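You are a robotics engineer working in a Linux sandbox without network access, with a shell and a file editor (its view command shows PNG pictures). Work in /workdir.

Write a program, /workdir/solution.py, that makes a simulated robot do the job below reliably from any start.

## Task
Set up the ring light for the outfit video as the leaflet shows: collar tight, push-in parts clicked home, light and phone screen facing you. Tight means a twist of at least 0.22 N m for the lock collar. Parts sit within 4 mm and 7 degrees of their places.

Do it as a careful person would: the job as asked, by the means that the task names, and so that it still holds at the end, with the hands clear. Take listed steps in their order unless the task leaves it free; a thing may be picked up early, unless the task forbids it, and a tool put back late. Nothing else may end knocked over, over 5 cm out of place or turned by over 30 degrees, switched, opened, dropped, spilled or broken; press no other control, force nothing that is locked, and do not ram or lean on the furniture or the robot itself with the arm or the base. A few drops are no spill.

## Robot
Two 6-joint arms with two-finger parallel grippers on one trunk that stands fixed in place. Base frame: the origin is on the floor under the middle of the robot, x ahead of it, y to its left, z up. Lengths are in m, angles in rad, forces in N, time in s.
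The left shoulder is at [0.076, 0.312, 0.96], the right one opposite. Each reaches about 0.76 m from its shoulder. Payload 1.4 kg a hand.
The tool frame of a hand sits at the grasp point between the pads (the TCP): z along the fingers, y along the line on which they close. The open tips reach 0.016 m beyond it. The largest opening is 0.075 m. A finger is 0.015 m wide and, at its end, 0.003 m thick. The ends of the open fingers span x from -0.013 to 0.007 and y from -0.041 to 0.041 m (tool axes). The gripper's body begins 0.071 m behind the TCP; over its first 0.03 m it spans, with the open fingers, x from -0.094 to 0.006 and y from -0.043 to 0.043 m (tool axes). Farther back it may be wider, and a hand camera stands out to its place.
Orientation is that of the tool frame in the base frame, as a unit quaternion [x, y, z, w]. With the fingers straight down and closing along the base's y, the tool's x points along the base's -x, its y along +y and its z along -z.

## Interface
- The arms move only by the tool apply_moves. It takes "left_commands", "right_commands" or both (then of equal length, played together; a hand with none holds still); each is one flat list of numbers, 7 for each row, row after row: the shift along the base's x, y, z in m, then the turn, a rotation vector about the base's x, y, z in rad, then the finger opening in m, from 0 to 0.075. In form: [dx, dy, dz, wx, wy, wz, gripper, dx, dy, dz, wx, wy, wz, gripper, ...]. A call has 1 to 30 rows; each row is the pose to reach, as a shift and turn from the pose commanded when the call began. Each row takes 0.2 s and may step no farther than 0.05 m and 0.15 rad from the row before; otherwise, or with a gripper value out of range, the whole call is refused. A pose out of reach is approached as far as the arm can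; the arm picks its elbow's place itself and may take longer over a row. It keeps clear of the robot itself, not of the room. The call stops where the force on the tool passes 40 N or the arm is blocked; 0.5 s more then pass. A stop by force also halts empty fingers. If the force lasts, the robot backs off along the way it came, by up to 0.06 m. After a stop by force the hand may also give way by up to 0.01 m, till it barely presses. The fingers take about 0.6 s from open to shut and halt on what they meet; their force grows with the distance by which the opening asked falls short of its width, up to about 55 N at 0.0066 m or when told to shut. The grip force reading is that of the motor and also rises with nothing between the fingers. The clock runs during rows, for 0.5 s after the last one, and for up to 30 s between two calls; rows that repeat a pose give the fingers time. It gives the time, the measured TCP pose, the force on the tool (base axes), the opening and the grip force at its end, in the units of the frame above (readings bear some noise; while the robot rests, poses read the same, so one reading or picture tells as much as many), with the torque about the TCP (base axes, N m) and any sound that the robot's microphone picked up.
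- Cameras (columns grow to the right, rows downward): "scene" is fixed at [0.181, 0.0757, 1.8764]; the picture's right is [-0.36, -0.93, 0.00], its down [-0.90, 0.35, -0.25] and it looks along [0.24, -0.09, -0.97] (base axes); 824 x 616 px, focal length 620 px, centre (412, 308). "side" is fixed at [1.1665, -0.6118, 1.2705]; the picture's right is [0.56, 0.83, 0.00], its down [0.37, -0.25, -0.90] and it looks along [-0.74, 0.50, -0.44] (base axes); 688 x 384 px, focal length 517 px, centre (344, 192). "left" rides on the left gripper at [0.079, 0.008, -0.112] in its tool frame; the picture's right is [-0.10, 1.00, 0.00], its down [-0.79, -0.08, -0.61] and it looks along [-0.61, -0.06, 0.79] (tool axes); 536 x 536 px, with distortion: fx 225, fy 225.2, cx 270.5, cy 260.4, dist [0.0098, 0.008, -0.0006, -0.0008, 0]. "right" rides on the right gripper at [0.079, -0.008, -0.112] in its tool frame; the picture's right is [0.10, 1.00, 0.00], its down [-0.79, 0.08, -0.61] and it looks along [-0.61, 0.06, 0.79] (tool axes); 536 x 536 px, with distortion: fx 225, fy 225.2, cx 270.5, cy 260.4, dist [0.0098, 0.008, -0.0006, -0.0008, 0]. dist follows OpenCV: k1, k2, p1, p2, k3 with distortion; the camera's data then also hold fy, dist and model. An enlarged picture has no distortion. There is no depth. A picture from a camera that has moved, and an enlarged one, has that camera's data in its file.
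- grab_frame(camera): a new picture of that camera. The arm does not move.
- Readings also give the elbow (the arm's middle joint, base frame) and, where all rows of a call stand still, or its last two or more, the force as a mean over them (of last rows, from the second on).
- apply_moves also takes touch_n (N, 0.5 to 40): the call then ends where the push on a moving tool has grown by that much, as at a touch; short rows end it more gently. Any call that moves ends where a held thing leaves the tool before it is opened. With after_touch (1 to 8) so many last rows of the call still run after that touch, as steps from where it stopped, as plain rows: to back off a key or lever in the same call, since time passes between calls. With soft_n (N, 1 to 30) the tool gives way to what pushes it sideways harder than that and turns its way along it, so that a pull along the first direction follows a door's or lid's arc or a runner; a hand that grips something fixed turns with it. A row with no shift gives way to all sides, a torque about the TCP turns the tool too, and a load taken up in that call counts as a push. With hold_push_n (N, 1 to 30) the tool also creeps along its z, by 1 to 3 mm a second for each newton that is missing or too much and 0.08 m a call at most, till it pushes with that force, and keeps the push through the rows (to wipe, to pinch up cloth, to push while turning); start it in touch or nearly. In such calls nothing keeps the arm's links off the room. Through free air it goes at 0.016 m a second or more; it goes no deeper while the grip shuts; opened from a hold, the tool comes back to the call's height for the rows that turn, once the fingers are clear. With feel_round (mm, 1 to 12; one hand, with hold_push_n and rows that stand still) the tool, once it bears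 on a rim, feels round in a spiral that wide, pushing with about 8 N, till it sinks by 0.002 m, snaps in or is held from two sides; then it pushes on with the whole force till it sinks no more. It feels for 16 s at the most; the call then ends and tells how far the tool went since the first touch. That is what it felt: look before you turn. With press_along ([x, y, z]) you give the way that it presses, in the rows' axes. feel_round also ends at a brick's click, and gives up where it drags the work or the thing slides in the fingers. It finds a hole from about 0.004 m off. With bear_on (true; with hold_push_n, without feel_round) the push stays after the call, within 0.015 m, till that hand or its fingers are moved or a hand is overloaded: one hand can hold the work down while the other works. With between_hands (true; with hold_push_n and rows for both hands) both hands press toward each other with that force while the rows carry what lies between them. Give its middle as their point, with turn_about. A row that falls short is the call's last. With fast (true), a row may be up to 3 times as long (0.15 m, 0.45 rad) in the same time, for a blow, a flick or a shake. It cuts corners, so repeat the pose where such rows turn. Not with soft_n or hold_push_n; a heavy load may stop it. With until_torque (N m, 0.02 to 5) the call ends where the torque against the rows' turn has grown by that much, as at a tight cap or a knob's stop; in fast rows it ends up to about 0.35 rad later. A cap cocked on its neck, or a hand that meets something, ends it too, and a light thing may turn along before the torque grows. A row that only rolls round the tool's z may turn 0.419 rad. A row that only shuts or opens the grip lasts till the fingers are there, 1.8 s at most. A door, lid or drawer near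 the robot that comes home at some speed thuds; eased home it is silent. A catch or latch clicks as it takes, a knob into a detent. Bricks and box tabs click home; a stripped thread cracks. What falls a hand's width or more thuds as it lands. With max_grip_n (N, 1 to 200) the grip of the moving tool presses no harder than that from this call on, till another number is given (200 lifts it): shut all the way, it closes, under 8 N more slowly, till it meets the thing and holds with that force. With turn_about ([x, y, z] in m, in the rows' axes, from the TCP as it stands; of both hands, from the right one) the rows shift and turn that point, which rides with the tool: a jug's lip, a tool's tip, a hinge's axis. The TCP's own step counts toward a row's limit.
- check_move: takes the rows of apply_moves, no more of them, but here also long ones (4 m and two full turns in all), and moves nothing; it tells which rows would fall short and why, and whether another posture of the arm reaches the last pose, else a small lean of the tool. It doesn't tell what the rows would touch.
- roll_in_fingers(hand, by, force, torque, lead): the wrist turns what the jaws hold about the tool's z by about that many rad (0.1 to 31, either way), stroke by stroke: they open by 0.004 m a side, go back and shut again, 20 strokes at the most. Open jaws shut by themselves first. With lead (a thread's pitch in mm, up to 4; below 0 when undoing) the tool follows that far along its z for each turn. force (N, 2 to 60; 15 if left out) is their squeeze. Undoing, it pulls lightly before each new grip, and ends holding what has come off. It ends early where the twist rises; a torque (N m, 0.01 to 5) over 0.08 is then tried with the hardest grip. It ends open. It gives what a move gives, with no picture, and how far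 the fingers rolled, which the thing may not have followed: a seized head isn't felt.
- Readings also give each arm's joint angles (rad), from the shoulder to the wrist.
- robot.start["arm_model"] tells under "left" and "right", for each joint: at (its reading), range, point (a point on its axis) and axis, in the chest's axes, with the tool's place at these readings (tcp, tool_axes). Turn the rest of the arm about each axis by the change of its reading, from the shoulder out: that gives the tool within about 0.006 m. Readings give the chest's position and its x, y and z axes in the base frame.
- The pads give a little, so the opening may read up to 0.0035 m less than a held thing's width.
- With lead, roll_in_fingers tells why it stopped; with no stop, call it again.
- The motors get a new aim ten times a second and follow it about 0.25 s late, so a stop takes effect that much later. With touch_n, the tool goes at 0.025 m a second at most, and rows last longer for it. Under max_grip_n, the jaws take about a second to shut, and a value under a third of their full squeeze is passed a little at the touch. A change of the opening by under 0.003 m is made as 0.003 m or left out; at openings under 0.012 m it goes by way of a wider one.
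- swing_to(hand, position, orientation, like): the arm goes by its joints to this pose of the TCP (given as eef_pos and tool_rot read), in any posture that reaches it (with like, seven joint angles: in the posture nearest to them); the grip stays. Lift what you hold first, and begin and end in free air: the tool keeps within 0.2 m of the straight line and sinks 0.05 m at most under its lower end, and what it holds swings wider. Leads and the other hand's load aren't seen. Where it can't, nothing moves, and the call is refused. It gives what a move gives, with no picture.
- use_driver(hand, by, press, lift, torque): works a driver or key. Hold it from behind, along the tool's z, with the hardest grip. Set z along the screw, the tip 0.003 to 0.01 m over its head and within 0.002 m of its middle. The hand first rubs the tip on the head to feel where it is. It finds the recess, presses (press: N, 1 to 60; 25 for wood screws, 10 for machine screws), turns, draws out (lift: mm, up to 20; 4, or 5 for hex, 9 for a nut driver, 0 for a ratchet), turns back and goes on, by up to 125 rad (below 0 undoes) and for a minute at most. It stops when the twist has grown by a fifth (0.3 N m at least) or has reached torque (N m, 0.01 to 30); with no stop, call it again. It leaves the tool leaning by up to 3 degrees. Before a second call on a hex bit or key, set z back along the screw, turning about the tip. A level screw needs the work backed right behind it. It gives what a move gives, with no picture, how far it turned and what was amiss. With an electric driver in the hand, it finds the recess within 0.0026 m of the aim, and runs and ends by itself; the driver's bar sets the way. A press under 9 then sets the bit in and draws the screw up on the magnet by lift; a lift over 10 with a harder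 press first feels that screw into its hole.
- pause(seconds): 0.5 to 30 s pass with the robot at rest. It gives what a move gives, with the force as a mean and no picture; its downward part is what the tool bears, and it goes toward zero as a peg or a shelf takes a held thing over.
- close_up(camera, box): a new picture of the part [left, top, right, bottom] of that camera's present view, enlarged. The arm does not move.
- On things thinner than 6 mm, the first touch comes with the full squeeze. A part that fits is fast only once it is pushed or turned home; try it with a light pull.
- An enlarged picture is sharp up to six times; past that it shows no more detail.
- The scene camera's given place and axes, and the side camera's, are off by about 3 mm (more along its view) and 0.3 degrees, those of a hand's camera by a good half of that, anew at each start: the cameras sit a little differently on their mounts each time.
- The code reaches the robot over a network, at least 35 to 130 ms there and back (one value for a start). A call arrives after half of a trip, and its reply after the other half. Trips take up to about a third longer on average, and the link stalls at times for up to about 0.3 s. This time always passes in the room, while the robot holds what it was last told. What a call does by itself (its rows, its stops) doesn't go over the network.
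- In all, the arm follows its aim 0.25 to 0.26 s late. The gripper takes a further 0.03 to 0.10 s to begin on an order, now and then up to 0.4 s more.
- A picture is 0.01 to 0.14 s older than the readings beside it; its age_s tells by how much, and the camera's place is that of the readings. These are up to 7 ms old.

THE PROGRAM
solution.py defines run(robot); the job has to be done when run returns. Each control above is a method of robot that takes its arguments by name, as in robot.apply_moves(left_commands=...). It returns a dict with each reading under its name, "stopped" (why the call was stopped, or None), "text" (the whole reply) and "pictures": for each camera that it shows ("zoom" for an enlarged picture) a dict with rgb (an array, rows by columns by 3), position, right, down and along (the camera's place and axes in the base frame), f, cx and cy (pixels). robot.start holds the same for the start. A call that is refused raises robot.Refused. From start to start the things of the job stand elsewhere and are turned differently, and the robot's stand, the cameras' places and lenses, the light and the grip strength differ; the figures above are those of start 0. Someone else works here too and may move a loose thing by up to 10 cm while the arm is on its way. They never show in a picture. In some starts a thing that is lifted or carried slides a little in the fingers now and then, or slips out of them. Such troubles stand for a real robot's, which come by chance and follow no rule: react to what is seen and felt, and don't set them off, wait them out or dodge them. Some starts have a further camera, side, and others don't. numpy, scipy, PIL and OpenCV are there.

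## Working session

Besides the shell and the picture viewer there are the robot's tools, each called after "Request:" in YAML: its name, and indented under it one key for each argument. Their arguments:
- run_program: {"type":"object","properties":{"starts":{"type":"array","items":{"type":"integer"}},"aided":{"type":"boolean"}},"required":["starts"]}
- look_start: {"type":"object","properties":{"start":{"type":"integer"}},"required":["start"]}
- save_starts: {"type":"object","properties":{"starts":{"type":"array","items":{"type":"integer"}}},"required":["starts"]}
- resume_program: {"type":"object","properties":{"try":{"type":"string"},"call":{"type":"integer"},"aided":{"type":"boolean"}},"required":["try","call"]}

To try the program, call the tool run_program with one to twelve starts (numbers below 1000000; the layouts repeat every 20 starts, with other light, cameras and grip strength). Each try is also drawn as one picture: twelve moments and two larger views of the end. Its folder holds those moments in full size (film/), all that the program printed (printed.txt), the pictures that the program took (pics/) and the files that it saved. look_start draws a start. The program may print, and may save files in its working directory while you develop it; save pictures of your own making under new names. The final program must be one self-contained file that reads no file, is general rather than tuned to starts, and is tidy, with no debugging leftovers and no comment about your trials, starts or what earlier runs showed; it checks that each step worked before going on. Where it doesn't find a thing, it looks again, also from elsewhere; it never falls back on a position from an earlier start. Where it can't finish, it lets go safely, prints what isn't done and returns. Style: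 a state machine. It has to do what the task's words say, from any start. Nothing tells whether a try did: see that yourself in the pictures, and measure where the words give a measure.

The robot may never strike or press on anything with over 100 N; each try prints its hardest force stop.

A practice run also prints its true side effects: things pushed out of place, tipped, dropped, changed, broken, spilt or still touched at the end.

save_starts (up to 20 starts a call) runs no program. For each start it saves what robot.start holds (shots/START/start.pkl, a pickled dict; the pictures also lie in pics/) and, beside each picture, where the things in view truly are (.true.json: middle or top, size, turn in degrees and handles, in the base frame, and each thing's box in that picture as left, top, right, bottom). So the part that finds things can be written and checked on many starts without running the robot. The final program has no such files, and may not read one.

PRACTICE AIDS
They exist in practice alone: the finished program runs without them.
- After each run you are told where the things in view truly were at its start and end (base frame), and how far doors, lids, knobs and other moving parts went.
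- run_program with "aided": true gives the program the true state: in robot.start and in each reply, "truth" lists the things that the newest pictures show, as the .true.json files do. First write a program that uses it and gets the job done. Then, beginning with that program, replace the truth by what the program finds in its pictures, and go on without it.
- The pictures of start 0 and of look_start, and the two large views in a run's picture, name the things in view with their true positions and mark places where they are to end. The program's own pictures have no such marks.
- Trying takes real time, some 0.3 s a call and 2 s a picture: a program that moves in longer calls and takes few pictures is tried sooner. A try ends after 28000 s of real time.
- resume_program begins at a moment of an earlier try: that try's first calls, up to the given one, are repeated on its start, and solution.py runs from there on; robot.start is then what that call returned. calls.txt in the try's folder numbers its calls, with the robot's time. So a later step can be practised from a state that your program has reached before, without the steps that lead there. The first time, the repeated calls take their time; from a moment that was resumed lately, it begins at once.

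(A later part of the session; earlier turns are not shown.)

```bash
cd /workdir/src; cat e_scene.py; cat f_plan.py
```

```text
# ---------------------------------------------------------------------------------------------------------------------
# The work place: looking at it, and keeping clear of it

SHARPEST_ZOOM = 6
FINEST_SCALE = 4.
GOOD_FIT = .42
SURE_FIT = .68
STARTLING = 30.
EDGE_ON = .2
OUT_OF_REACH = 'out of reach'


class World:
    def __init__(self, robot):
        self.robot, self.state = robot, Filter()
        self.left, self.right = self.arms = Arm(self, 'left'), Arm(self, 'right')
        picture = robot.start['pictures']['scene']
        self.scene = Frame(self.state, None, camera_pose(picture), [.003, .003, .005] + [.005] * 3)
        self.scene.name, self.scene.picture = 'scene', picture
        self.things = []
        self.board, self.leaflet = self.add('board', BOARD), self.add('leaflet', LEAFLET)
        self.board.local = shift((TABLE_HEIGHT + BOARD_HEIGHT) * UP)
        self.fixtures = [STAND.cloud + robot.start['chest position']]
        self.random = np.random.default_rng(0)
        self.clicked, self.snags = False, []

    def add(self, name, kind):
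        self.things.append(Thing(self.state, name, kind))
        return self.things[-1]

    def other(self, arm):
        return self.right if arm is self.left else self.left

    def move(self, **order):
        return self.note(self.robot.apply_moves(**order))

    def note(self, reply):
        for arm in self.arms:
            arm.read(reply)
        self.clicked |= 'snap' in str(reply.get('heard'))
        return reply['stopped'] or (OUT_OF_REACH if OUT_OF_REACH in reply['text'] else None)

    def picture(self, camera, points, margin=.01):
        """An enlarged picture that takes in these points, or None if they lie outside the camera's view."""
        whole = camera.picture
        size = np.array(whole['rgb'].shape[1::-1])
        local = apply(inv(camera.pose()), points)
        depth = local[:, 2].clip(.03)
        pixels = local[:, :2] / depth[:, None] * whole['f'] + [whole['cx'], whole['cy']]
        rim = margin * whole['f'] / depth.mean()
        low, high = (pixels.min(0) - rim).clip(0, size), (pixels.max(0) + rim).clip(0, size)
        if (high - low).min() < 2 * rim:
            return None
        zoom = max(1, min(SHARPEST_ZOOM, FINEST_SCALE / MM * depth.mean() / whole['f'], *(size / (high - low))))
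        corner = ((low + high - size / zoom) / 2).clip(0, size - size / zoom)
        return self.enlarge(camera, np.r_[corner, corner + size / zoom].round().astype(int).tolist())

    def enlarge(self, camera, area):
        picture = self.robot.close_up(camera=camera.name, box=area)['pictures']['zoom']
        if camera.parent:
            camera.parent.read_camera(picture)
        return View(picture, camera)

    def screens(self, camera, thing, placed=True):
        """What may hide the thing from the camera; all that there is, if the thing's place isn't known."""
        eye = camera.pose()[:3, 3]
        way = thing.middle() - eye
        found = [(hand_hulls(arm.width, False), arm.pose()) for arm in self.arms if arm.camera is camera]
        found += [piece for arm in self.arms if arm.camera is not camera for piece in arm.body(arm.links(), arm.width)]
        for other in self.things:
            if other.known and other is not thing:
                toward = other.middle() - eye
                spans = np.arcsin(np.minimum([other.shape.radius / norm(toward), thing.shape.radius / norm(way)], 1))
                if (unit(toward) @ unit(way) > np.cos(spans.sum()) or spans.max() > 1.5) if placed else not other.rides_on(thing):
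                    found.append((other.shape, other.pose()))
        return found

    def fit(self, view, thing):
        """The thing's fit in the view, sought farther afield if it is not well found where it should be."""
        view.T = view.camera.pose()
        cov, screens = self.state.spread(thing, view.camera, thing.middle()), self.screens(view.camera, thing)
        angle = min(1., .03 / thing.shape.radius)
        near = fit_shape(view, thing.shape, thing.pose(), 2 * cov + spread_matrix(.7, angle), screens)
        if not near or near.merit > SURE_FIT:
            return near
        far = fit_shape(view, thing.shape, thing.pose(), 3 * cov + spread_matrix(4, 5 * angle), screens)
        return far if far and far.merit > near.merit + .08 else near

    def sight(self, view, thing):
        """Fit the thing in the view and learn from it. Returns the fit, or None if it is not there."""
        fit = self.fit(view, thing)
        if not fit or fit.merit < GOOD_FIT:
            return None
        way = fit.about - view.T[:3, 3]
        blur = np.r_[way * (.1 + .3 / fit.outline.scale) * MM / (2 * thing.shape.radius), ORIGIN]
        discount = np.linalg.inv(np.eye(6) + fit.weight @ np.outer(blur, blur))
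        if thing.kind.thin and abs(unit(way) @ thing.pose()[:3, 1]) < EDGE_ON:
            discount *= .01
        fit.weight, fit.pull = discount @ fit.weight, discount @ fit.pull
        move = untwist(fit.T @ inv(thing.pose()), fit.about)
        cov = self.state.spread(thing, view.camera, fit.about)
        if move @ np.linalg.solve(np.eye(6) + fit.weight @ cov, fit.weight @ move) > STARTLING:
            thing.allow(move, fit.about)
        self.state.learn(thing, view.camera, fit.T, fit.about, fit.weight, fit.pull)
        return fit

    def corners(self, thing):
        return apply(thing.pose(), thing.shape.hulls.corners)

    def doubt(self, thing, other, at=None):
        """The largest standard deviation of a point's place against another frame."""
        cov = self.state.spread(thing, other, thing.middle() if at is None else at)
        return np.sqrt(np.linalg.eigvalsh(cov[:3, :3])[-1])

    def look(self, camera, *things, focus=None):
        """One picture of the things (or of the focus points); returns those that were seen."""
        points = np.concatenate([self.corners(thing) for thing in things]) if focus is None else focus
        view = self.picture(camera, points, .006 + 2 * max(self.doubt(thing, camera) for thing in things))
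        return [thing for thing in things if view and self.sight(view, thing)]

    def misses(self, thing, mm):
        """Whether the scene camera has a clear view of the thing's place and doesn't find it within about so far."""
        thing.loosen([mm, mm, 0], [0, 0, 0] if thing.parent else [0, 0, np.degrees(thing.shape.sway(mm)).min()])
        view = self.picture(self.scene, self.corners(thing), .015)
        outline = view and Outline(view, thing.shape, thing.pose(), self.screens(self.scene, thing))
        return bool(view) and outline.count > max(2 * FEW_POINTS, .6 * outline.unscreened) and not self.sight(view, thing)

    def floor(self, points, margin=.003):
        """Height of the board or table under the points."""
        T = self.board.pose()
        local = apply(inv(T), points)
        on_board = (abs(local[..., :2]) < BOARD.shape.high[:2] + margin).all(-1)
        return points[..., 2] - local[..., 2] - BOARD_HEIGHT * ~on_board

    def obstacles(self, arm=None, without=()):
        """Points on all that the arm has to keep clear of."""
        clouds = [apply(thing.pose(), thing.shape.cloud) for thing in self.things
                  if thing.known and thing not in without and not (arm and thing.carrier() is arm)]
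        if arm:
            other = self.other(arm)
            clouds += [apply(T, hulls.cloud) for hulls, T in other.body(other.links(), OPEN)]
        return np.concatenate(clouds + self.fixtures).astype('f4')

    def floor_gap(self, pieces):
        corners = np.concatenate([apply(T, hulls.corners) for hulls, T in pieces])
        return (corners[:, 2] - self.floor(corners)).min()

    def gap(self, pieces, cloud, enough=.02):
        """Clearance of convex pieces from the cloud and from the floor."""
        return min(self.floor_gap(pieces), *(hulls.gap(T, cloud, enough) for hulls, T in pieces))

    def arm_gap(self, arm, q, cloud, opening=None, enough=.02):
        links = arm.true_links(q)
        pieces = arm.body(links, max(arm.opening, arm.width) if opening is None else opening)
        pieces += [(thing.shape.hulls, links[-1] @ inv(arm.pose()) @ thing.pose())
                   for thing in self.things if thing.carrier() is arm]
        return self.gap(pieces, cloud, enough)

    def snag_costs(self, tools):
        """The cost of tool poses that are much like those at which a step has gone wrong."""
        return sum(5 * np.exp(((tools[..., :3, :3] * T[:3, :3]).sum((-1, -2)) - 3) / .15) * (norm(tools[..., :3, 3] - T[:3, 3]) < .1)
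                   for T in self.snags)

    def route(self, arm, goal, opening):
        """A way through joint space that keeps clear of everything."""
        if goal[2] < .3 or (np.minimum(goal - LOWEST, HIGHEST - goal) < 0).any():
            raise Setback(f'the {arm.side} arm cannot reach there')
        cloud, start = self.obstacles(arm), arm.q
        ends = [self.arm_gap(arm, q, cloud, opening) for q in (start, goal)]

        def span(a, b):
            return abs(a - b) @ [.5, .5, .4, .25, .17, .12]

        def dense(vias):
            stops = [start, *vias, goal]
            legs = [np.linspace(a, b, int(span(a, b) / .03) + 2)[1:] for a, b in zip(stops, stops[1:])]
            return np.concatenate([[start], *legs])

        def clear(path):
            tips = arm.tool(path)[:, :3, 3]
            needed = np.minimum(ends[0] + .2 * norm(tips - tips[0]), ends[1] + .2 * norm(tips - tips[-1])).clip(None, .022)
            return all(self.arm_gap(arm, path[k], cloud, opening) > needed[k] - .004 for k in self.random.permutation(len(path)))

        def escapes(q):
            lifts = arm.solve(raised(arm.true_links(q)[-1], np.array([.05, .1, .16])))
            tucked = [q + share * (arm.home - q) * [0, 1, 1, 1, 0, 0] for share in (.3, .6, 1)]
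            leaned = [q + [0, -angle, angle / 2, 0, 0, 0] for angle in (.3, .6)]
            return [[via] for via in [*lifts, *tucked, *leaned] if np.isfinite(strain(via))] + [[]]

        ways = [a + b for a in escapes(start) for b in escapes(goal)]
        ways.sort(key=lambda vias: len(dense(vias)))
        strays = (start + goal + arm.home) / 3 + self.random.normal(size=(150, 6)) * .45
        ways += [[*self.pick(escapes(start)), via, *self.pick(escapes(goal))] for via in strays[np.isfinite(strain(strays))]]
        for vias in ways:
            path = dense(vias)
            if clear(path):
                return path
        raise Setback(f'the {arm.side} arm finds no clear way')

    def pick(self, choices):
        return choices[self.random.integers(len(choices))]

    def travel(self, arm, goal, opening=None, pace=.036):
        """Move an arm to joint readings through free air."""
        widest = max(arm.opening, arm.width, opening or 0)
        stopped = arm.follow(arm.paced(self.route(arm, goal, widest), pace), opening)
        if stopped:
            raise Setback(f'the {arm.side} arm was stopped: {stopped}')

    def stow(self):
        """Choose for each arm a resting posture that hides little of the table from the scene camera, and go there."""
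        table = np.stack(np.meshgrid(np.arange(.27, .6, .03), np.arange(-.7, .6, .03), TABLE_HEIGHT), -1).reshape(-1, 3)
        for arm in self.arms:
            def hidden(q):
                pieces = arm.body(arm.true_links(q), OPEN)
                return np.any([hulls.hides(T, self.scene.pose()[:3, 3], table) for hulls, T in pieces], 0).sum()

            postures = [arm.home + [swing * arm.sign, -lean, lean, 0, 0, 0] for swing, lean in ((0, 0), (.2, .1), (.4, .2), (.6, .3))]
            arm.home = min(postures, key=hidden)
            self.park(arm)

    def park(self, arm):
        if not arm.parked():
            self.travel(arm, arm.home)

    def visit(self, point, distance, liking=None):
        """Bring the camera of the nearer arm, or else of the other, to where it sees the point. Returns that arm."""
        for arm in sorted(self.arms, key=lambda arm: norm(arm.shoulder - point)):
            self.park(self.other(arm))
            q = self.vantage(arm, point, distance, liking)
            if q is not None:
                self.travel(arm, q)
                return arm
        return None

    def vantage(self, arm, point, distance, liking=None):
        """Joint readings from which the arm's camera has a clear view of the point."""
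        bearing, dip, lean, far = (grid.ravel() for grid in np.meshgrid(
            np.radians(np.arange(-180, 180, 15)), np.radians([20, 32, 45, 58, 70]), [.1, .35], distance * np.array([1, 1.3, 1.7])))
        ways = np.c_[np.cos(bearing) * np.cos(dip), np.sin(bearing) * np.cos(dip), -np.sin(dip)]
        tools = shift(point - ways * far[:, None]) @ turn(2, bearing) @ turn(1, PI / 2 + dip + lean) @ shift(-arm.mount[:3, 3])
        q = arm.solve(tools)
        costs = .3 * strain(q) + 2 * (far / distance - 1) + .1 * abs(q - arm.q).sum(1) + (liking(ways, q) if liking else 0)
        cloud, other = self.obstacles(arm), self.other(arm)
        screens = [(thing.shape, thing.pose()) for thing in self.things if thing.known] + other.body(other.links(), other.width)
        for k in np.argsort(costs)[:np.isfinite(costs).sum()]:
            eye, near = point - ways[k] * far[k], [point - ways[k] * .035]
            if self.arm_gap(arm, q[k], cloud, enough=.04) > .035 and not any(s.hides(T, eye, np.array(near))[0] for s, T in screens):
                return q[k]
        return None
# ---------------------------------------------------------------------------------------------------------------------
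# Choosing grips

STAND_OFF = .055
LIFT = .035
RELAY_COST = 6.
AWKWARD = 8.
GRAZE = -.003
SKEWS = np.radians([0, -16, 16, -32, 32])
NO_POINTS = np.zeros((0, 3))


def backed(tool, distance):
    return tool @ shift(-distance * UP)


def jaw_room(width):
    return min(width + (.018 if width > .01 else .028), OPEN)


def resting(world, shape, T):
    """The poses T, raised or lowered onto the floor, or for the crossbar onto its two low rests."""
    points = apply(T, shape.cloud)
    local = apply(inv(world.board.pose()), points)[..., None, :2] / MM
    on_rest = (abs(local - np.array(RESTS)[:, :2]) < REST_SIZE[:2]).all(-1).any(-1) & (shape is CROSSBAR.shape)
    return raised(T, (world.floor(points, 0) + REST_SIZE[2] * MM * on_rest - points[..., 2]).max(-1))


def free_places(world, thing, ups, yaws, count, keep_out=NO_POINTS):
    """For each way of lying, a few roomy poses on the board within easy reach, with their costs."""
    board, half, cell = world.board.pose(), BOARD.shape.high[:2], .004
    points = apply(inv(board), np.r_[world.obstacles(without=[thing]), keep_out])
    lowest, overhang = (.007, .045) if thing.kind is CROSSBAR else (.003, -.012)
    points = points[(points[:, 2] > lowest) & (points[:, 2] < .15) & (abs(points[:, :2]) < half + .08).all(1), :2]

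    def cells(xy):
        return tuple(np.moveaxis(((xy + half + .08) / cell).astype(int), -1, 0))

    free = np.ones(np.add(cells(half + .08), 1), 'u1')
    free[cells(points)] = 0
    room = cv2.distanceTransform(free, cv2.DIST_L2, 5) * cell
    spots = np.stack(np.meshgrid(np.arange(-.42, .421, .01), np.arange(-.14, .141, .01), 0), -1).reshape(-1, 3)
    placed = apply(board, spots)
    reach = np.min([norm(placed[:, :2] - arm.shoulder[:2]) for arm in world.arms], 0)
    remoteness = 15 * (abs(reach - .4) - .03).clip(0) + norm(placed - thing.middle())
    poses, costs = [], []
    for up, yaw in itertools.product(ups, yaws):
        T = turn(2, yaw) @ upright(up) @ shift(-thing.shape.middle)
        outline = np.unique((apply(T, thing.shape.cloud)[:, :2] / .008).round(), axis=0) * .008
        inside = np.flatnonzero((np.maximum(-spots[:, :2] - outline.min(0), spots[:, :2] + outline.max(0)) < half + overhang).all(1))
        gaps = room[cells(spots[inside, None, :2] + outline)].min(1)
        prices = np.where(gaps > .011, remoteness[inside] + .05 / gaps.clip(.001, .05) - 1, np.inf)
        for _ in range(count):
            if np.isfinite(prices).any():
                spot = spots[inside[prices.argmin()]]
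                poses.append(resting(world, thing.shape, board @ shift(spot) @ T))
                costs.append(prices.min())
                prices[norm(spots[inside] - spot) < .07] = np.inf
    return np.reshape(poses, (-1, 4, 4)), np.array(costs)


def makeshift_grips(thing, arms):
    """Grips within reach that sit higher on the thing, or are skewed about the vertical so that the pads' edges take it."""
    T, (grips, widths, costs, _) = thing.pose(), thing.kind.grips
    tools, cloud = T @ grips, apply(T, thing.shape.cloud)
    pads = shift(tools[:, :3, 3] + .008 * tools[:, :3, 2])
    for skew, lift in list(itertools.product(SKEWS, (0, .004)))[1:]:
        turned = raised(pads @ turn(2, skew) @ inv(pads) @ tools, lift)
        reached = np.any([np.isfinite(strain(arm.solve(turned))) for arm in arms], 0)
        for k in np.flatnonzero(reached & (abs(tools[:, 2, 1]) < .3) & (tools[:, 2, 2] < -.3)):
            x, y, z = apply(inv(turned[k]), cloud).T
            between = y[(z < .015) & (x < .005) & (x > z - .023)]
            if len(between) > 6 and widths[k] - .001 < np.ptp(between) < OPEN - .01:
                tool = turned[k] @ shift([0, (between.min() + between.max()) / 2, 0])
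                if hand_hulls(jaw_room(np.ptp(between))).gap(tool, cloud, .005) > .0035:
                    yield inv(T) @ tool, np.ptp(between), costs[k] + 2 + 12 * abs(skew) + 300 * lift, True, skew


@dataclass
class Leg:
    """One pick and place: the arm, its tool's pose in the thing's frame, and which goal or stopover the thing goes to."""
    arm: Arm
    grip: np.ndarray
    width: float
    skew: float = 0.
    goal: int = 0
    stopover: np.ndarray = None


class Planner:
    """Finds the cheapest chain of grips that takes a thing to one of the goal poses; clearances are checked lazily."""

    def __init__(self, world, thing, goals, rise=LIFT, goal_costs=0., seating=False, tilt_cost=1.5, makeshift=False, without=None):
        self.world, self.thing, self.tilt_cost, self.goals, self.chain = world, thing, tilt_cost, len(goals), []
        if not len(goals):
            raise Setback(f'there is no room for the {thing.name}')
        held = isinstance(thing.parent, Arm)
        self.arms = [thing.parent] if held else world.arms
        offers = [(inv(thing.local), thing.parent.width, 0., False, 0.)] if held else self.offers(makeshift)
        self.grips, self.widths, self.grip_costs, rough, self.skews = map(np.array, zip(*offers))
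        self.cloud = world.obstacles(without=[thing, without])
        self.poses, self.rises = [thing.pose(), *goals], [LIFT] + [rise] * len(goals)
        self.costs = np.array([self.reach(T, height) for T, height in zip(self.poses, self.rises)])
        self.costs[1:] += np.reshape(goal_costs, (-1, 1)) + np.tile(np.where(rough & seating, np.inf, 0), len(self.arms))
        self.checked = set()
        if held:
            self.costs[0], self.checked = 0, {(0, 0)}

    def offers(self, makeshift):
        """The grips to choose from, each with its width, cost, roughness and skew."""
        thing = self.thing
        nearer = min(self.arms, key=lambda arm: norm(arm.shoulder - thing.middle()))
        thing.spin_toward(UP if abs(thing.pose()[2, 2]) < .97 else thing.middle() - nearer.shoulder)
        found = [(*offer, 0.) for offer in zip(*thing.kind.grips)]
        return found + list(makeshift_grips(thing, self.arms)) if makeshift else found

    def reach(self, T, rise):
        """Cost of each arm's grips on the thing at T, by reach and height over the floor."""
        tools = T @ self.grips
        costs = np.full((len(self.arms), len(tools)), np.inf, 'f4')
        useful = np.flatnonzero(tools[:, 2, 2] < .25)
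        lowest = (tools[useful, 2, :3] @ hand_hulls(self.widths.min()).corners.T).min(1) + tools[useful, 2, 3]
        useful = useful[lowest > self.world.floor(T[:3, 3]) + GRAZE - BOARD_HEIGHT * (T is self.poses[0])]
        for row, arm in zip(costs, self.arms):
            cost = strain(arm.solve(tools[useful]))
            k = useful[np.isfinite(cost)]
            nearby = np.maximum(strain(arm.solve(backed(tools[k], STAND_OFF))), strain(arm.solve(raised(tools[k], rise))))
            row[k] = cost[np.isfinite(cost)] + .3 * nearby + self.grip_costs[k] / 2 + self.tilt_cost * (1 + tools[k, 2, 2])
            row[k] += self.world.snag_costs(tools[k])
        return costs.ravel()

    def check(self, place, choice):
        """Add the cost of poor clearance to a grip at a place."""
        if (place, choice) in self.checked:
            return
        self.checked.add((place, choice))
        arm, k = self.arms[choice // len(self.grips)], choice % len(self.grips)
        tool, rise = self.poses[place] @ self.grips[k], self.rises[place]
        gap = self.world.floor_gap([(hand_hulls(self.widths[k]), tool)])
        for T in (tool, backed(tool, STAND_OFF / 2), backed(tool, STAND_OFF), raised(tool, rise / 2), raised(tool, rise)):
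            if gap < GRAZE:
                break
            pieces = arm.body(arm.true_links(arm.solve(T)), jaw_room(self.widths[k]))
            gap = min(gap, self.world.floor_gap(pieces) + .005, *(hulls.gap(at, self.cloud, .012) for hulls, at in pieces))
        self.costs[place, choice] += np.interp(gap, (GRAZE, .001, .002, .004, .007, .012), (30, 9, 4, 1.5, .5, 0), left=np.inf)

    def add_stopovers(self, poses, costs):
        self.poses += list(poses)
        self.rises += [LIFT] * len(poses)
        self.costs = np.concatenate([self.costs] + [[self.reach(T, LIFT) + cost / 2] for T, cost in zip(poses, costs)])

    def cheapest(self, relays):
        """The cheapest chain by present costs, as (from, grip, to) legs."""
        goals, stops = self.costs[1:1 + self.goals], self.costs[1 + self.goals:]
        onward, offers = [goals.min(0)], [None]
        for _ in range(relays):
            offers.append((stops + onward[-1]).min(1, keepdims=True) + RELAY_COST)
            onward.append(np.minimum(onward[0], (stops + offers[-1]).min(0)))
        chain, place = [], 0
        for depth in range(relays, -1, -1):
            choice = (self.costs[place] + onward[depth]).argmin()
            if not np.isfinite(self.costs[place, choice] + onward[depth][choice]):
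                return []
            if onward[depth][choice] == onward[0][choice]:
                return chain + [(place, choice, 1 + goals[:, choice].argmin())]
            chain.append((place, choice, 1 + self.goals + (stops[:, choice] + offers[depth][:, 0]).argmin()))
            place = chain[-1][2]

    def price(self, chain):
        return sum(self.costs[a, k] + self.costs[b, k] + RELAY_COST for a, k, b in chain) - RELAY_COST if chain else np.inf

    def search(self, relays, rounds):
        best = []
        for n in range(rounds):
            chain = self.cheapest(relays)
            if self.price(best) <= self.price(chain) + .1 + .004 * n:
                break
            for a, choice, b in chain:
                self.check(a, choice)
                self.check(b, choice)
            best = min(best, chain, key=self.price)
        return best

    def solve(self, stopovers=None):
        """Find the best chain and return its price; stopovers gives the poses where the thing may be set down on its way."""
        self.chain = self.search(0, 1500)
        if stopovers and self.price(self.chain) > RELAY_COST + 6:
            poses, costs = stopovers()
            if len(poses):
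                for choice in np.flatnonzero(np.isfinite(self.costs[0])):
                    self.check(0, choice)
                self.add_stopovers(poses, costs)
                self.chain = min(self.chain, self.search(2, 400), key=self.price) or self.search(4, 600)
        return self.price(self.chain)

    def awkward(self):
        """Whether the chain's first pick is a poor one."""
        return not self.chain or self.costs[self.chain[0][:2]] > AWKWARD

    def leg(self):
        """The first leg of the best chain."""
        if not self.chain and not np.isfinite(self.solve()):
            raise Setback(f'no grip reaches the {self.thing.name}')
        _, choice, place = self.chain[0]
        arm, k = self.arms[choice // len(self.grips)], choice % len(self.grips)
        return Leg(arm, self.grips[k], self.widths[k], self.skews[k], place - 1, self.poses[place] if len(self.chain) > 1 else None)
```

```bash
cd /workdir/src; cat j_screw.py; cat ../dev/x9.py; cat ../dev/aid.py; cat ../dev/build.py; cat ../dev/ed.py
```

```text
# ---------------------------------------------------------------------------------------------------------------------
# Screwing the collar down, stroke by stroke

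STROKE_STEP = PI / 24
LONGEST_STROKE = 20
GENTLE_STROKE = 1.7
MOST_STROKES = 45
COLLAR_DOWN = .0863
COLLAR_WIDTH = .037
COLLAR_JAWS = .056
TIGHT_READING = .42


def collar_grips(yaws, tilt):
    """Tool poses about the collar's foot that keep the fingertips above the crossbar."""
    return shift((.0065 + .007 * abs(np.sin(tilt))) * UP) @ turn(2, yaws) @ turn(1, PI - tilt) @ shift(-FINGERTIP)


def plan_stroke(world, foot):
    """The arm, lean and yaws of a long and easy clockwise stroke round a point."""
    yaws, offers = np.arange(3 * PI / 2, -3 * PI / 2, -STROKE_STEP), []
    for arm, tilt in itertools.product(world.arms, np.radians([0, 10, 20, 30])):
        tools = shift(foot) @ collar_grips(yaws, tilt)
        strains = np.maximum(strain(arm.solve(tools)), strain(arm.solve(raised(tools, .02))))
        for count in range(4, LONGEST_STROKE + 1, 2):
            costs = np.lib.stride_tricks.sliding_window_view(strains, count + 1).max(1) + 40 / count + 4 * tilt
            offers += [(costs[k], arm, tilt, yaws[k:k + count + 1]) for k in np.argsort(costs)[:6] if np.isfinite(costs[k])]
    clouds = {arm: world.obstacles(without=[thing for thing in world.things if thing.kind is COLLAR]) for arm in world.arms}
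    for _, arm, tilt, yaws in sorted(offers, key=lambda offer: offer[0]):
        if all(world.arm_gap(arm, q, clouds[arm], .05) > .003 for q in arm.solve(shift(foot) @ collar_grips(yaws[::2], tilt))):
            return arm, tilt, yaws
    raise Setback('no hand can turn the collar')


def bears_twist(arm, foot):
    """Lean on the gripped collar with a set torque; whether the wrist's reading stays well above tight."""
    steady = 0
    for _ in range(14):
        arm.drag = np.array([0, 0, 0, 0, 0, 1.])
        if arm.follow([arm.q] * 3, pushes=[wrench(ORIGIN, foot, -UP * (TIGHT_READING + .18))] * 3, free=False):
            break
        reading = (arm.torque + cross(arm.pose()[:3, 3] - foot, arm.force))[2]
        log('TWIST', reading, arm.width)
        steady = steady + 1 if reading > TIGHT_READING and abs(arm.width - COLLAR_WIDTH) < .004 else 0
        if steady == 2:
            return True
    return False


def screw_down(world, collar):
    """Run the collar down its thread, the last turn slowly, until it is tight on the crossbar."""
    base = collar.parent

    def foot():
        return apply(base.pose(), np.array(POST) * MM + collar.local[2, 3] * UP)

    def tool(yaw, height=0.):
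        return shift(foot() + height * UP) @ collar_grips(yaw, tilt)

    arm, tilt, yaws = plan_stroke(world, foot())
    world.park(world.other(arm))
    world.travel(arm, arm.solve(tool(yaws[0], .04)), COLLAR_JAWS)
    stopped, heights = None, []
    for _ in range(MOST_STROKES):
        collar.loosen([.1, .1, .7], .2)
        base.loosen([.5, .5, .1], [.1, .1, .5])
        if collar not in world.look(arm.camera, base, collar):
            raise Setback('the collar is not on its thread')
        heights.append(collar.local[2, 3] - COLLAR_DOWN)
        log('COLLAR', heights[-1] * 1e3, stopped)
        gentle = bool(stopped) or heights[-1] < .0016
        arm.line(tool(yaws[0]), .008)
        arm.settle(tool(yaws[0]), .002, .0015, .03, tries=2)
        arm.work_fingers(0., max_grip_n=200. if gentle else 20.)
        stroke = np.linspace(yaws[0], max(yaws[-1], yaws[0] - GENTLE_STROKE), 30) if gentle else yaws
        stalled = len(heights) > 3 and heights[-4] - heights[-1] < .0005
        tight = False
        if abs(arm.width - COLLAR_WIDTH) < .004:
            pushes = [wrench(-3 * UP * (stalled and heights[-1] > .006), foot())] * len(stroke[1:])
            stopped = arm.follow(arm.solve(tool(stroke[1:])), pushes=pushes, free=False, until_torque=.3 if gentle else .2)
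            tight = gentle and (stopped or stalled) and heights[-1] < .0025 and bears_twist(arm, foot())
        arm.work_fingers(COLLAR_JAWS)
        if tight:
            arm.line(raised(arm.pose(), .05), .01)
            return
        turned = (yaws[0] - heading(arm.pose() @ turn(1, PI)) + 1) % (2 * PI) - 1
        arm.follow(arm.solve(tool(np.linspace(yaws[0] - turned, yaws[0], 2 + int(abs(turned) / STROKE_STEP)), .004)))
    raise Setback('the collar does not tighten')
def run(robot):
    if RESUME:
        A,name=unsnap(RESUME[0],Rec(robot,RESUME[1]));A.world.robot.moved=robot.start
        L=dict(A=A,name=name,w=A.world);exec(open('/workdir/dev/over.py').read(),globals(),L);name=L['name']
    else:
        A=Assembly(Rec(robot));name='survey'
    STOP=open('/workdir/dev/stop.txt').read().split()
    state=getattr(A,name);w=A.world;n=0;t0=time.time()
    while state and len(A.done)<int(STOP[0]):
        if state.__name__ not in('choose','tick_off'): snap((A,state.__name__),'r%04d_%s'%(w.robot.n,state.__name__));log('STATE',state.__name__,A.part.name if A.part else '','t',w.robot.moved.get('clock'),'wall %.0f'%(time.time()-t0))
        try: state=state()
        except Exception as e:
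            if not isinstance(e,Setback): log(traceback.format_exc());print(traceback.format_exc()[-600:]);return
            log('SETBACK',e,'in',[f.name for f in traceback.extract_tb(e.__traceback__)][1:]);print('SETBACK #%d'%w.robot.n,e);n+=1;A.setbacks+=1;state=A.recover
            if n>int(STOP[1]): return
    snap((A,'choose'),'r%04d_end'%w.robot.n);log('END wall %.0f'%(time.time()-t0))
from sol import *
import pickle,time,sys,os,traceback,io
np.set_printoptions(precision=2,suppress=True,linewidth=190)
TRUE={'base':'light stand base','battery':'battery pack','remote':'shutter remote','knob':'dimmer knob','collar':'lock collar','microphone':'microphone','windshield':'microphone windshield','cradle':'phone cradle','ring':'ring light','phone':'phone','crossbar':'crossbar','board':'beige felt board','light':'ring light'}
LIVE=[None]
def log(*a):
    s=' '.join(str(x) for x in a)
    if LIVE[0] is None: print(s)
    else:
        with open('log.txt','a') as f: f.write(f'#{LIVE[0].n} {s}\n')
class Rec:
    def __init__(s,robot,n=0):
        s.robot=robot;s.start=robot.start;s.Refused=getattr(robot,'Refused',Exception);s.n=n;s.last=robot.start;s.truth=robot.start.get('truth',[]);s.moved=robot.start;LIVE[0]=s
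    def __getattr__(s,name):
        if name.startswith('__') or name=='robot': raise AttributeError(name)
        f=getattr(s.robot,name)
        def call(**kw):
            r=f(**kw);s.n+=1;s.last=r
            if r.get('truth'): s.truth=r['truth']
            if name=='close_up' and ('heard' in r['text'] or r.get('heard')): log('SAYS in picture',r.get('heard'),r['text'][-200:])
            if name!='close_up' and name!='grab_frame':
                s.moved=r
                with open('raw.txt','a') as g: g.write(f'#{s.n} {name} '+' | '.join(l for l in r['text'].split('\n') if not l.startswith(('truth','chest')))+'\n')
                extra=[l for l in r['text'].split('\n') if l and not l.startswith(('left','right','clock','chest','truth','stops so far'))]
                if extra: log('SAYS',extra)
            return r
        return call
def _names():
    N={}
    for k,v in globals().items():
        if isinstance(v,(type,Kind,Hulls)) and getattr(v,'__module__',None)==World.__module__: N[id(v)]=k
        if isinstance(v,Kind): N[id(v.shape)]=k+'.shape'
    return N
def snap(obj,fn):
    N=_names()
    class P(pickle.Pickler):
        def persistent_id(s,o):
            if isinstance(o,Rec): return 'ROBOT'
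            if isinstance(o,np.ndarray) and o.dtype=='u1' and o.ndim==3: return 'np.zeros(%s,"u1")'%(o.shape,)
            return N.get(id(o))
    os.makedirs('snap',exist_ok=True)
    with open('snap/'+fn+'.pkl','wb') as f: P(f).dump(obj)
def unsnap(fn,robot=None):
    class U(pickle.Unpickler):
        def persistent_load(s,k): return robot if k=='ROBOT' else eval(k,globals())
    return U(open(fn,'rb')).load()
def overlay(view,*fits,size=None):
    im=np.ascontiguousarray((255*(view.rgb/255.)**.7).astype('u1'))
    for f in fits:
        if isinstance(f,Outline): uv,sure=f.pixels,None
        elif f is None: continue
        else: uv,sure=view.project(apply(f.T,f.outline.points))[0],f.sure
        for i,u in enumerate(uv[::2]):
            c=(255,255,0) if sure is None else (0,255,0) if sure[2*i]>.4 else (255,0,255)
            cv2.circle(im,tuple(((u-.5)*16).astype(int)),13,c,-1,cv2.LINE_AA,4)
    return im
def true_of(w,thing):
    c=[o for o in getattr(w.robot,'truth',[]) if o['name']==TRUE.get(thing.name.split()[-1])]
    return min(c,key=lambda o:norm(np.array(o['centre'])-thing.middle())) if c else None
_sight=World.sight;_fit=World.fit
def _f(self,view,thing):
    self.lastfit=_fit(self,view,thing);return self.lastfit
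def _s(self,view,thing,*a,**k):
    n=getattr(self.robot,'n',0);tag=f'{n:04d}_{thing.name.replace(" ","_")}'
    if LIVE[0]: snap((self,thing,view.camera,view.f,view.centre),'s'+tag)
    T0=thing.pose();C0=view.camera.pose();t=time.process_time();r=_sight(self,view,thing,*a,**k);f=self.__dict__.pop('lastfit')
    o=true_of(self,thing);d=untwist(f.T@inv(T0),f.about) if f else np.zeros(6)
    log(' ',view.camera.name,thing.name,('ok ' if r else 'BAD')+(' q%.2f s%.0f n%d'%(f.quality,f.surprise,f.outline.count) if f else ''),'moved',(d[:3]*1e3).round(1),'%.1fdeg'%np.degrees(norm(d[3:])),
          *(('err',((thing.middle()-o['centre'])*1e3).round(1)) if o else ()),'cpu%.1f'%(time.process_time()-t))
    if LIVE[0]:
        os.makedirs('fit',exist_ok=True);T=view.T;view.T=C0
        im=overlay(view,*([f] if r else [Outline(view,thing.shape,T0),f]));view.T=T
        cv2.putText(im,f'#{n} {view.camera.name} {thing.name} '+('%.2f'%f.quality if f else ''),(4,20),0,.7,(255,255,0),2);cv2.imwrite(f'fit/{tag}.jpg',im[:,:,::-1],[cv2.IMWRITE_JPEG_QUALITY,85])
    return r
World.sight=_s;World.fit=_f
_follow=Arm.follow
def _fo(self,path,opening=None,pushes=None,free=True,**o):
    before=(self.q.copy(),self.aim.copy(),self.drag.copy());r=_follow(self,path,opening,pushes,free,**o)
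    if LIVE[0]:
        with open('moves.pkl','ab') as f: pickle.dump((LIVE[0].n,self.side,free and not r,*before,np.array(path),self.q.copy(),self.drag.copy()),f)
    d=difference(self.true_links(path[-1])[-1],self.pose())
    log('  move',self.side,len(path),sys._getframe(1).f_code.co_name,sys._getframe(2).f_code.co_name,'at',(self.pose()[:3,3]*1e3).round(),'short',(d[:3]*1e3).round(1),'%.1fdeg'%np.degrees(norm(d[3:])),'F',self.force.round(),'w%.1f'%(self.width*1e3),*(('push',pushes[-1][:3].round()) if pushes is not None else ()),*((o,) if o else ()));return r
Arm.follow=_fo
def chain_text(P):
    s=''
    for a,c,b in P.chain:
        k=c%len(P.grips);tl=[np.degrees(np.arccos(np.clip(-(P.poses[i]@P.grips[k])[2,2],-1,1))) for i in (a,b)]
        s+='%s%.0f>%.0f%s,'%(P.arms[c//len(P.grips)].side[0],*tl,'~%.0f'%np.degrees(P.skews[k]) if P.skews[k] else '')
    return '%.0f/%.0f:%s'%(P.costs[P.chain[0][:2]],P.price(P.chain),s[:-1]) if P.chain else 'none'
_solve=Planner.solve
def _p(self,*a,**k):
    t=time.process_time();r=_solve(self,*a,**k)
    log('PLAN',self.thing.name,chain_text(self),'w',self.widths[self.chain[0][1]%len(self.grips)] if self.chain else '','cpu%.1f'%(time.process_time()-t));return r
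Planner.solve=_p
KINDS={'base':BASE,'battery':BATTERY,'remote':REMOTE,'knob':KNOB,'collar':COLLAR,'microphone':MICROPHONE,'windshield':WINDSHIELD,'cradle':CRADLE,'ring':RING,'phone':PHONE,'crossbar':CROSSBAR}
def seed(robot):
    """world with things found from the truth's rough places"""
    w=World(Rec(robot));tr=list(robot.start['truth'])
    for a in w.arms: a.follow(a.paced(np.linspace(a.q,a.home,12),.036))
    w.robot.grab_frame(camera='scene');tr=w.robot.truth;T={}
    ph=[o for o in tr if o['name']=='phone'][0]
    w.board.put(shift([*ph['centre'][:2],.729])@turn(2,np.radians(ph['yaw']))@shift([.345,.02,0]),[2,2,.5],[.05,.05,.5])
    B=w.board.pose();w.fixtures.append(Hulls(apply(B,np.array([(x,y,z) for x in(-.22,.2) for y,z in((.215,0),(.32,.26),(.34,.26),(.34,0))]))).cloud)
    for o in tr:
        if o['name']=='floral shorts': w.fixtures.append(Hulls(np.array([[*c[:2],z] for c in o['corners']+o['own_corners'] for z in(.72,o['top_z'])])).cloud)
        n=[k for k,v in TRUE.items() if v==o['name'] and k!='board']
        if not n: continue
        n=n[0];k=KINDS[n];name='second battery' if n in T else n;t=T[name]=w.add(name,k);c=np.array(o['centre'])
        t.put(shift(c)@turn(2,np.radians(o['yaw']))@shift(-k.shape.middle),2,2 if o['tilt']<2 else 8)
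        if o['tilt']>8:
            v=w.picture(w.scene,c+box(*[(-1,1)]*3)*k.shape.radius*1e3);t.put(recognise(w,v,k,c,.006,[(1,0,0)] if o['tilt']>60 and k.round else None)[0].T,3,6)
    for t in T.values(): w.look(w.scene,t)
    return w,T
"""join src/*.py -> dev/sol.py ; with an argument also write solution.py (final, or src + aid + dev/<name>.py); build.py xN RUN CALL: resume from that snapshot"""
import glob,sys
t='\n\n'.join(open(f).read() for f in sorted(glob.glob('/workdir/src/*.py')))
open('/workdir/dev/sol.py','w').write(t+'\nlog=print\n')
if len(sys.argv)>1:
    if sys.argv[1]=='final': open('/workdir/solution.py','w').write(t)
    else:
        strip=lambda s:''.join(l for l in s.splitlines(True) if not l.startswith(('from sol import','from aid import')))
        res=None
        if len(sys.argv)>3: res=(glob.glob(f'/workdir/runs/{sys.argv[2]}*/snap/r{int(sys.argv[3]):04d}*')[0],int(sys.argv[3]));print(res)
        open('/workdir/solution.py','w').write(t+'\n\n'+strip(open('/workdir/dev/aid.py').read())+f'\n\nRESUME={res!r}\n'+strip(open(f'/workdir/dev/{sys.argv[1]}.py').read()))
def sub(fn,a,b):
    fn='/workdir/src/'+fn+('' if fn.endswith('.py') else '.py') if '/' not in fn else fn
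    t=open(fn).read(); assert t.count(a)>=1,(fn,a); open(fn,'w').write(t.replace(a,b,1))
def span(fn,a,b,new):
    """replace from a up to (not including) b ; b=None: to the end"""
    fn='/workdir/src/'+fn+('' if fn.endswith('.py') else '.py') if '/' not in fn else fn
    t=open(fn).read();i=t.index(a);j=t.index(b,i+1) if b else len(t);open(fn,'w').write(t[:i]+new+t[j:])
```

```bash
cd /workdir/src; sed -n 1,215p c_world.py
```

```text
# ---------------------------------------------------------------------------------------------------------------------
# What is known: one Kalman filter over the arms' errors, the cameras' mounts and the things' poses

class Filter:
    def __init__(self):
        self.cov = np.zeros((0, 0))
        self.members = []

    def join(self, member, spread):
        start = len(self.cov)
        self.cov = np.pad(self.cov, (0, len(spread)))
        self.members.append(member)
        member.slot = slice(start, len(self.cov))
        self.renew(member.slot, spread)

    def renew(self, slot, spread, keep=0.):
        self.cov[slot] *= keep
        self.cov[:, slot] *= keep
        self.cov[slot, slot] += np.diag(np.square(spread)) * (1 - keep ** 2)

    def rows(self, node, other, about):
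        """How the state moves node against other, as a twist about a point."""
        rows = np.zeros((6, len(self.cov)))
        for frame, sign in ((node, 1), (other, -1)):
            while frame:
                rows[:, frame.slot] += sign * frame.twists()
                frame = frame.parent
        return adjoint(shift(-about)) @ rows

    def spread(self, node, other, about):
        rows = self.rows(node, other, about)
        return rows @ self.cov @ rows.T

    def learn(self, node, other, T, about, weight, pull=0.):
        """Take in that node was measured at T, given other's present pose, with this information on its twist."""
        before = other.pose() if other else np.eye(4)
        total = np.zeros(len(self.cov))
        for _ in range(3):
            moved = (other.pose() if other else np.eye(4)) @ inv(before)
            centre, back = apply(moved, about), np.kron(np.eye(2), moved[:3, :3].T)
            rows = back @ self.rows(node, other, centre)
            miss = back @ untwist(moved @ T @ inv(node.pose()), centre) + rows @ total
            gain = self.cov @ rows.T @ np.linalg.inv(np.eye(6) + weight @ rows @ self.cov @ rows.T)
            step = gain @ (pull + weight @ miss) - total
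            total += step
            for member in self.members:
                member.correct(step[member.slot])
        self.cov -= gain @ weight @ rows @ self.cov
        self.cov = (self.cov + self.cov.T) / 2


class Frame:
    """A pose that is carried by a parent (None: the room) and estimated."""

    def __init__(self, state, parent, local, spread):
        self.state, self.parent, self.local = state, parent, local
        state.join(self, spread)

    def pose(self):
        return self.parent.pose() @ self.local if self.parent else self.local

    def twists(self):
        return adjoint(self.pose())

    def correct(self, step):
        self.local = self.local @ twist(step)

    def hang_on(self, parent):
        """Let another frame carry it from now on."""
        T = self.pose()
        change = np.eye(len(self.state.cov))
        change[self.slot] = adjoint(inv(T)) @ self.state.rows(self, parent, ORIGIN)
        self.state.cov = change @ self.state.cov @ change.T
        self.parent, self.local = parent, inv(parent.pose()) @ T if parent else T


class Thing(Frame):
    known = examined = False
    moves = 0

    def __init__(self, state, name, kind):
        super().__init__(state, None, np.eye(4), np.zeros(6))
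        self.name, self.kind, self.shape = name, kind, kind.shape

    def middle(self):
        return apply(self.pose(), self.shape.middle)

    def near(self, other):
        return norm(self.middle() - other.middle()) < .16 + other.shape.radius

    def carrier(self):
        """The arm that holds it or what it sits on, if any."""
        frame = self.parent
        while isinstance(frame, Thing):
            frame = frame.parent
        return frame

    def rides_on(self, other):
        return self.parent is other or isinstance(self.parent, Thing) and self.parent.rides_on(other)

    def loosen(self, mm, degrees, axes=None, about=None):
        """Allow that it has moved by about so much, along and about these axes (the room's if none are given)."""
        frame = np.eye(4) if axes is None else axes.copy()
        frame[:3, 3] = self.middle() if about is None else about
        A = adjoint(inv(self.pose()) @ frame) * np.r_[np.ones(3) * mm * MM, np.ones(3) * np.radians(degrees)]
        self.state.cov[self.slot, self.slot] += A @ A.T

    def jolt(self, mm):
        """Allow that any point of it has moved by about so much."""
        self.loosen(mm, np.degrees(self.shape.sway(mm)), self.pose())

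    def spin_toward(self, direction):
        """Choose a round thing's frame so that its x axis leans this way."""
        if self.kind.round:
            x, y = direction @ self.pose()[:3, :2]
            spin = turn(2, np.arctan2(y, x))
            self.local = self.local @ spin
            self.state.cov[self.slot] = adjoint(spin.T) @ self.state.cov[self.slot]
            self.state.cov[:, self.slot] = self.state.cov[:, self.slot] @ adjoint(spin)

    def allow(self, move, about):
        """Allow that it has made about this move, a twist about a point."""
        local = adjoint(inv(self.pose()) @ shift(about)) @ move
        self.state.cov[self.slot, self.slot] += np.outer(local, local)

    def put(self, T, mm, degrees, parent=None):
        """Forget where it was and take it to be at T."""
        self.parent, self.local, self.known = parent, inv(parent.pose()) @ T if parent else T, True
        self.state.renew(self.slot, np.zeros(6))
        self.loosen(mm, degrees)

    def tie(self, other, T, mm, degrees, axes=None, about=None):
        """Take in that it lies at T, as far as these spreads go (inf: no word on that direction)."""
        A = np.kron(np.eye(2), np.eye(3) if axes is None else axes[:3, :3])
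        A = A / np.r_[np.ones(3) * mm * MM, np.ones(3) * np.radians(degrees)]
        self.state.learn(self, other, T, self.middle() if about is None else about, A @ A.T)


# ---------------------------------------------------------------------------------------------------------------------
# Pictures: fitting a model's edges

NEAREST = .05
FEW_POINTS = 25


class View:
    """A picture with its camera's pose."""

    def __init__(self, picture, camera):
        self.rgb, self.camera, self.T = picture['rgb'], camera, camera.pose()
        self.f, self.centre = float(picture['f']), np.array([picture['cx'], picture['cy']], float)
        self.size = np.array(self.rgb.shape[1::-1])
        self.soft = cv2.GaussianBlur(self.rgb.astype('f4'), (0, 0), .9) + 25
        self.fields = {}

    def project(self, points):
        local = apply(inv(self.T), points)
        depth = np.maximum(local[..., 2], 1e-3)
        return local[..., :2] / depth[..., None] * self.f + self.centre, depth

    def crop(self, T, edges):
        """The pieces of a shape's edges that lie in the picture and not too near the lens, and which edges have one."""
        local = apply(inv(self.T) @ T, edges)
        flat, depth = local[..., :2] * self.f + self.centre * local[..., 2:], local[..., 2:]
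        a, b = np.moveaxis(np.concatenate([flat, self.size * depth - flat, depth - NEAREST], -1), 1, 0)
        cuts = a / np.where(a == b, 1e-9, a - b)
        shares = np.c_[np.where(a < 0, cuts, 0).max(1), np.where(b < 0, cuts, 1).min(1)]
        within = (np.maximum(a, b) > 0).all(1) & (shares[:, 0] < shares[:, 1])
        return (edges[:, :1] + shares[..., None] * np.diff(edges, axis=1))[within], within

    def rays(self, pixels):
        flat = (np.asarray(pixels, float) - self.centre) / self.f
        return np.insert(flat, 2, 1, -1) @ self.T[:3, :3].T

    def sample(self, pixels):
        pixels = (pixels - .5).astype('f4')
        return cv2.remap(self.soft, pixels[..., 0], pixels[..., 1], cv2.INTER_LINEAR, borderMode=cv2.BORDER_REPLICATE)

    def directions(self, shrink):
        """Edge directions as doubled angles, in a picture shrunk by this factor."""
        if shrink not in self.fields:
            small = cv2.resize(np.log(self.soft), None, fx=1 / shrink, fy=1 / shrink, interpolation=cv2.INTER_AREA)
            gx, gy = cv2.Sobel(small, -1, 1, 0) / 8, cv2.Sobel(small, -1, 0, 1) / 8
            xx, yy, xy = (gx * gx).mean(2), (gy * gy).mean(2), (gx * gy).mean(2)
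            strength = np.sqrt(xx + yy) + 1e-6
            self.fields[shrink] = np.dstack([xx - yy, 2 * xy]) / (strength * (strength + .025))[..., None]
        return self.fields[shrink]


class Outline:
    """Points on the edges of a shape that a view shows."""

    def __init__(self, view, shape, T, screens=(), most=400):
        self.view = view
        eye = apply(inv(T), view.T[:3, 3])
        left, right = (shape.normals @ eye > shape.offsets)[shape.sides.T]
        shown = (left != right) | (left & shape.sharp)
        ends, within = view.crop(T, shape.vertices[shape.edges[shown]])
        left = left[shown][within]
        pixels, depths = view.project(apply(T, ends))
        spans = pixels[:, 1] - pixels[:, 0]
        lengths = norm(spans)
        totals = np.cumsum(lengths)
        self.step = max(3., lengths.sum() / (most * 1.7))
        marks = np.arange(self.step / 2, lengths.sum(), self.step)
        k = np.searchsorted(totals, marks).clip(None, len(totals) - 1)
        share = (totals[k] - marks) / lengths[k]
        weights = np.c_[share, 1 - share] / depths[k]
        points = (ends[k] * weights[..., None]).sum(1) / weights.sum(1, keepdims=True)
        placed = apply(T, points)
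        at, depth = view.project(placed)
        keep = np.flatnonzero(((at > 4) & (at < view.size - 4)).all(1))
        keep = keep[shape.cast(eye, points[keep])[0] > 1 - .4 * MM / norm(points[keep] - eye)]
        self.unscreened = len(keep)
        for screen, place in screens:
```

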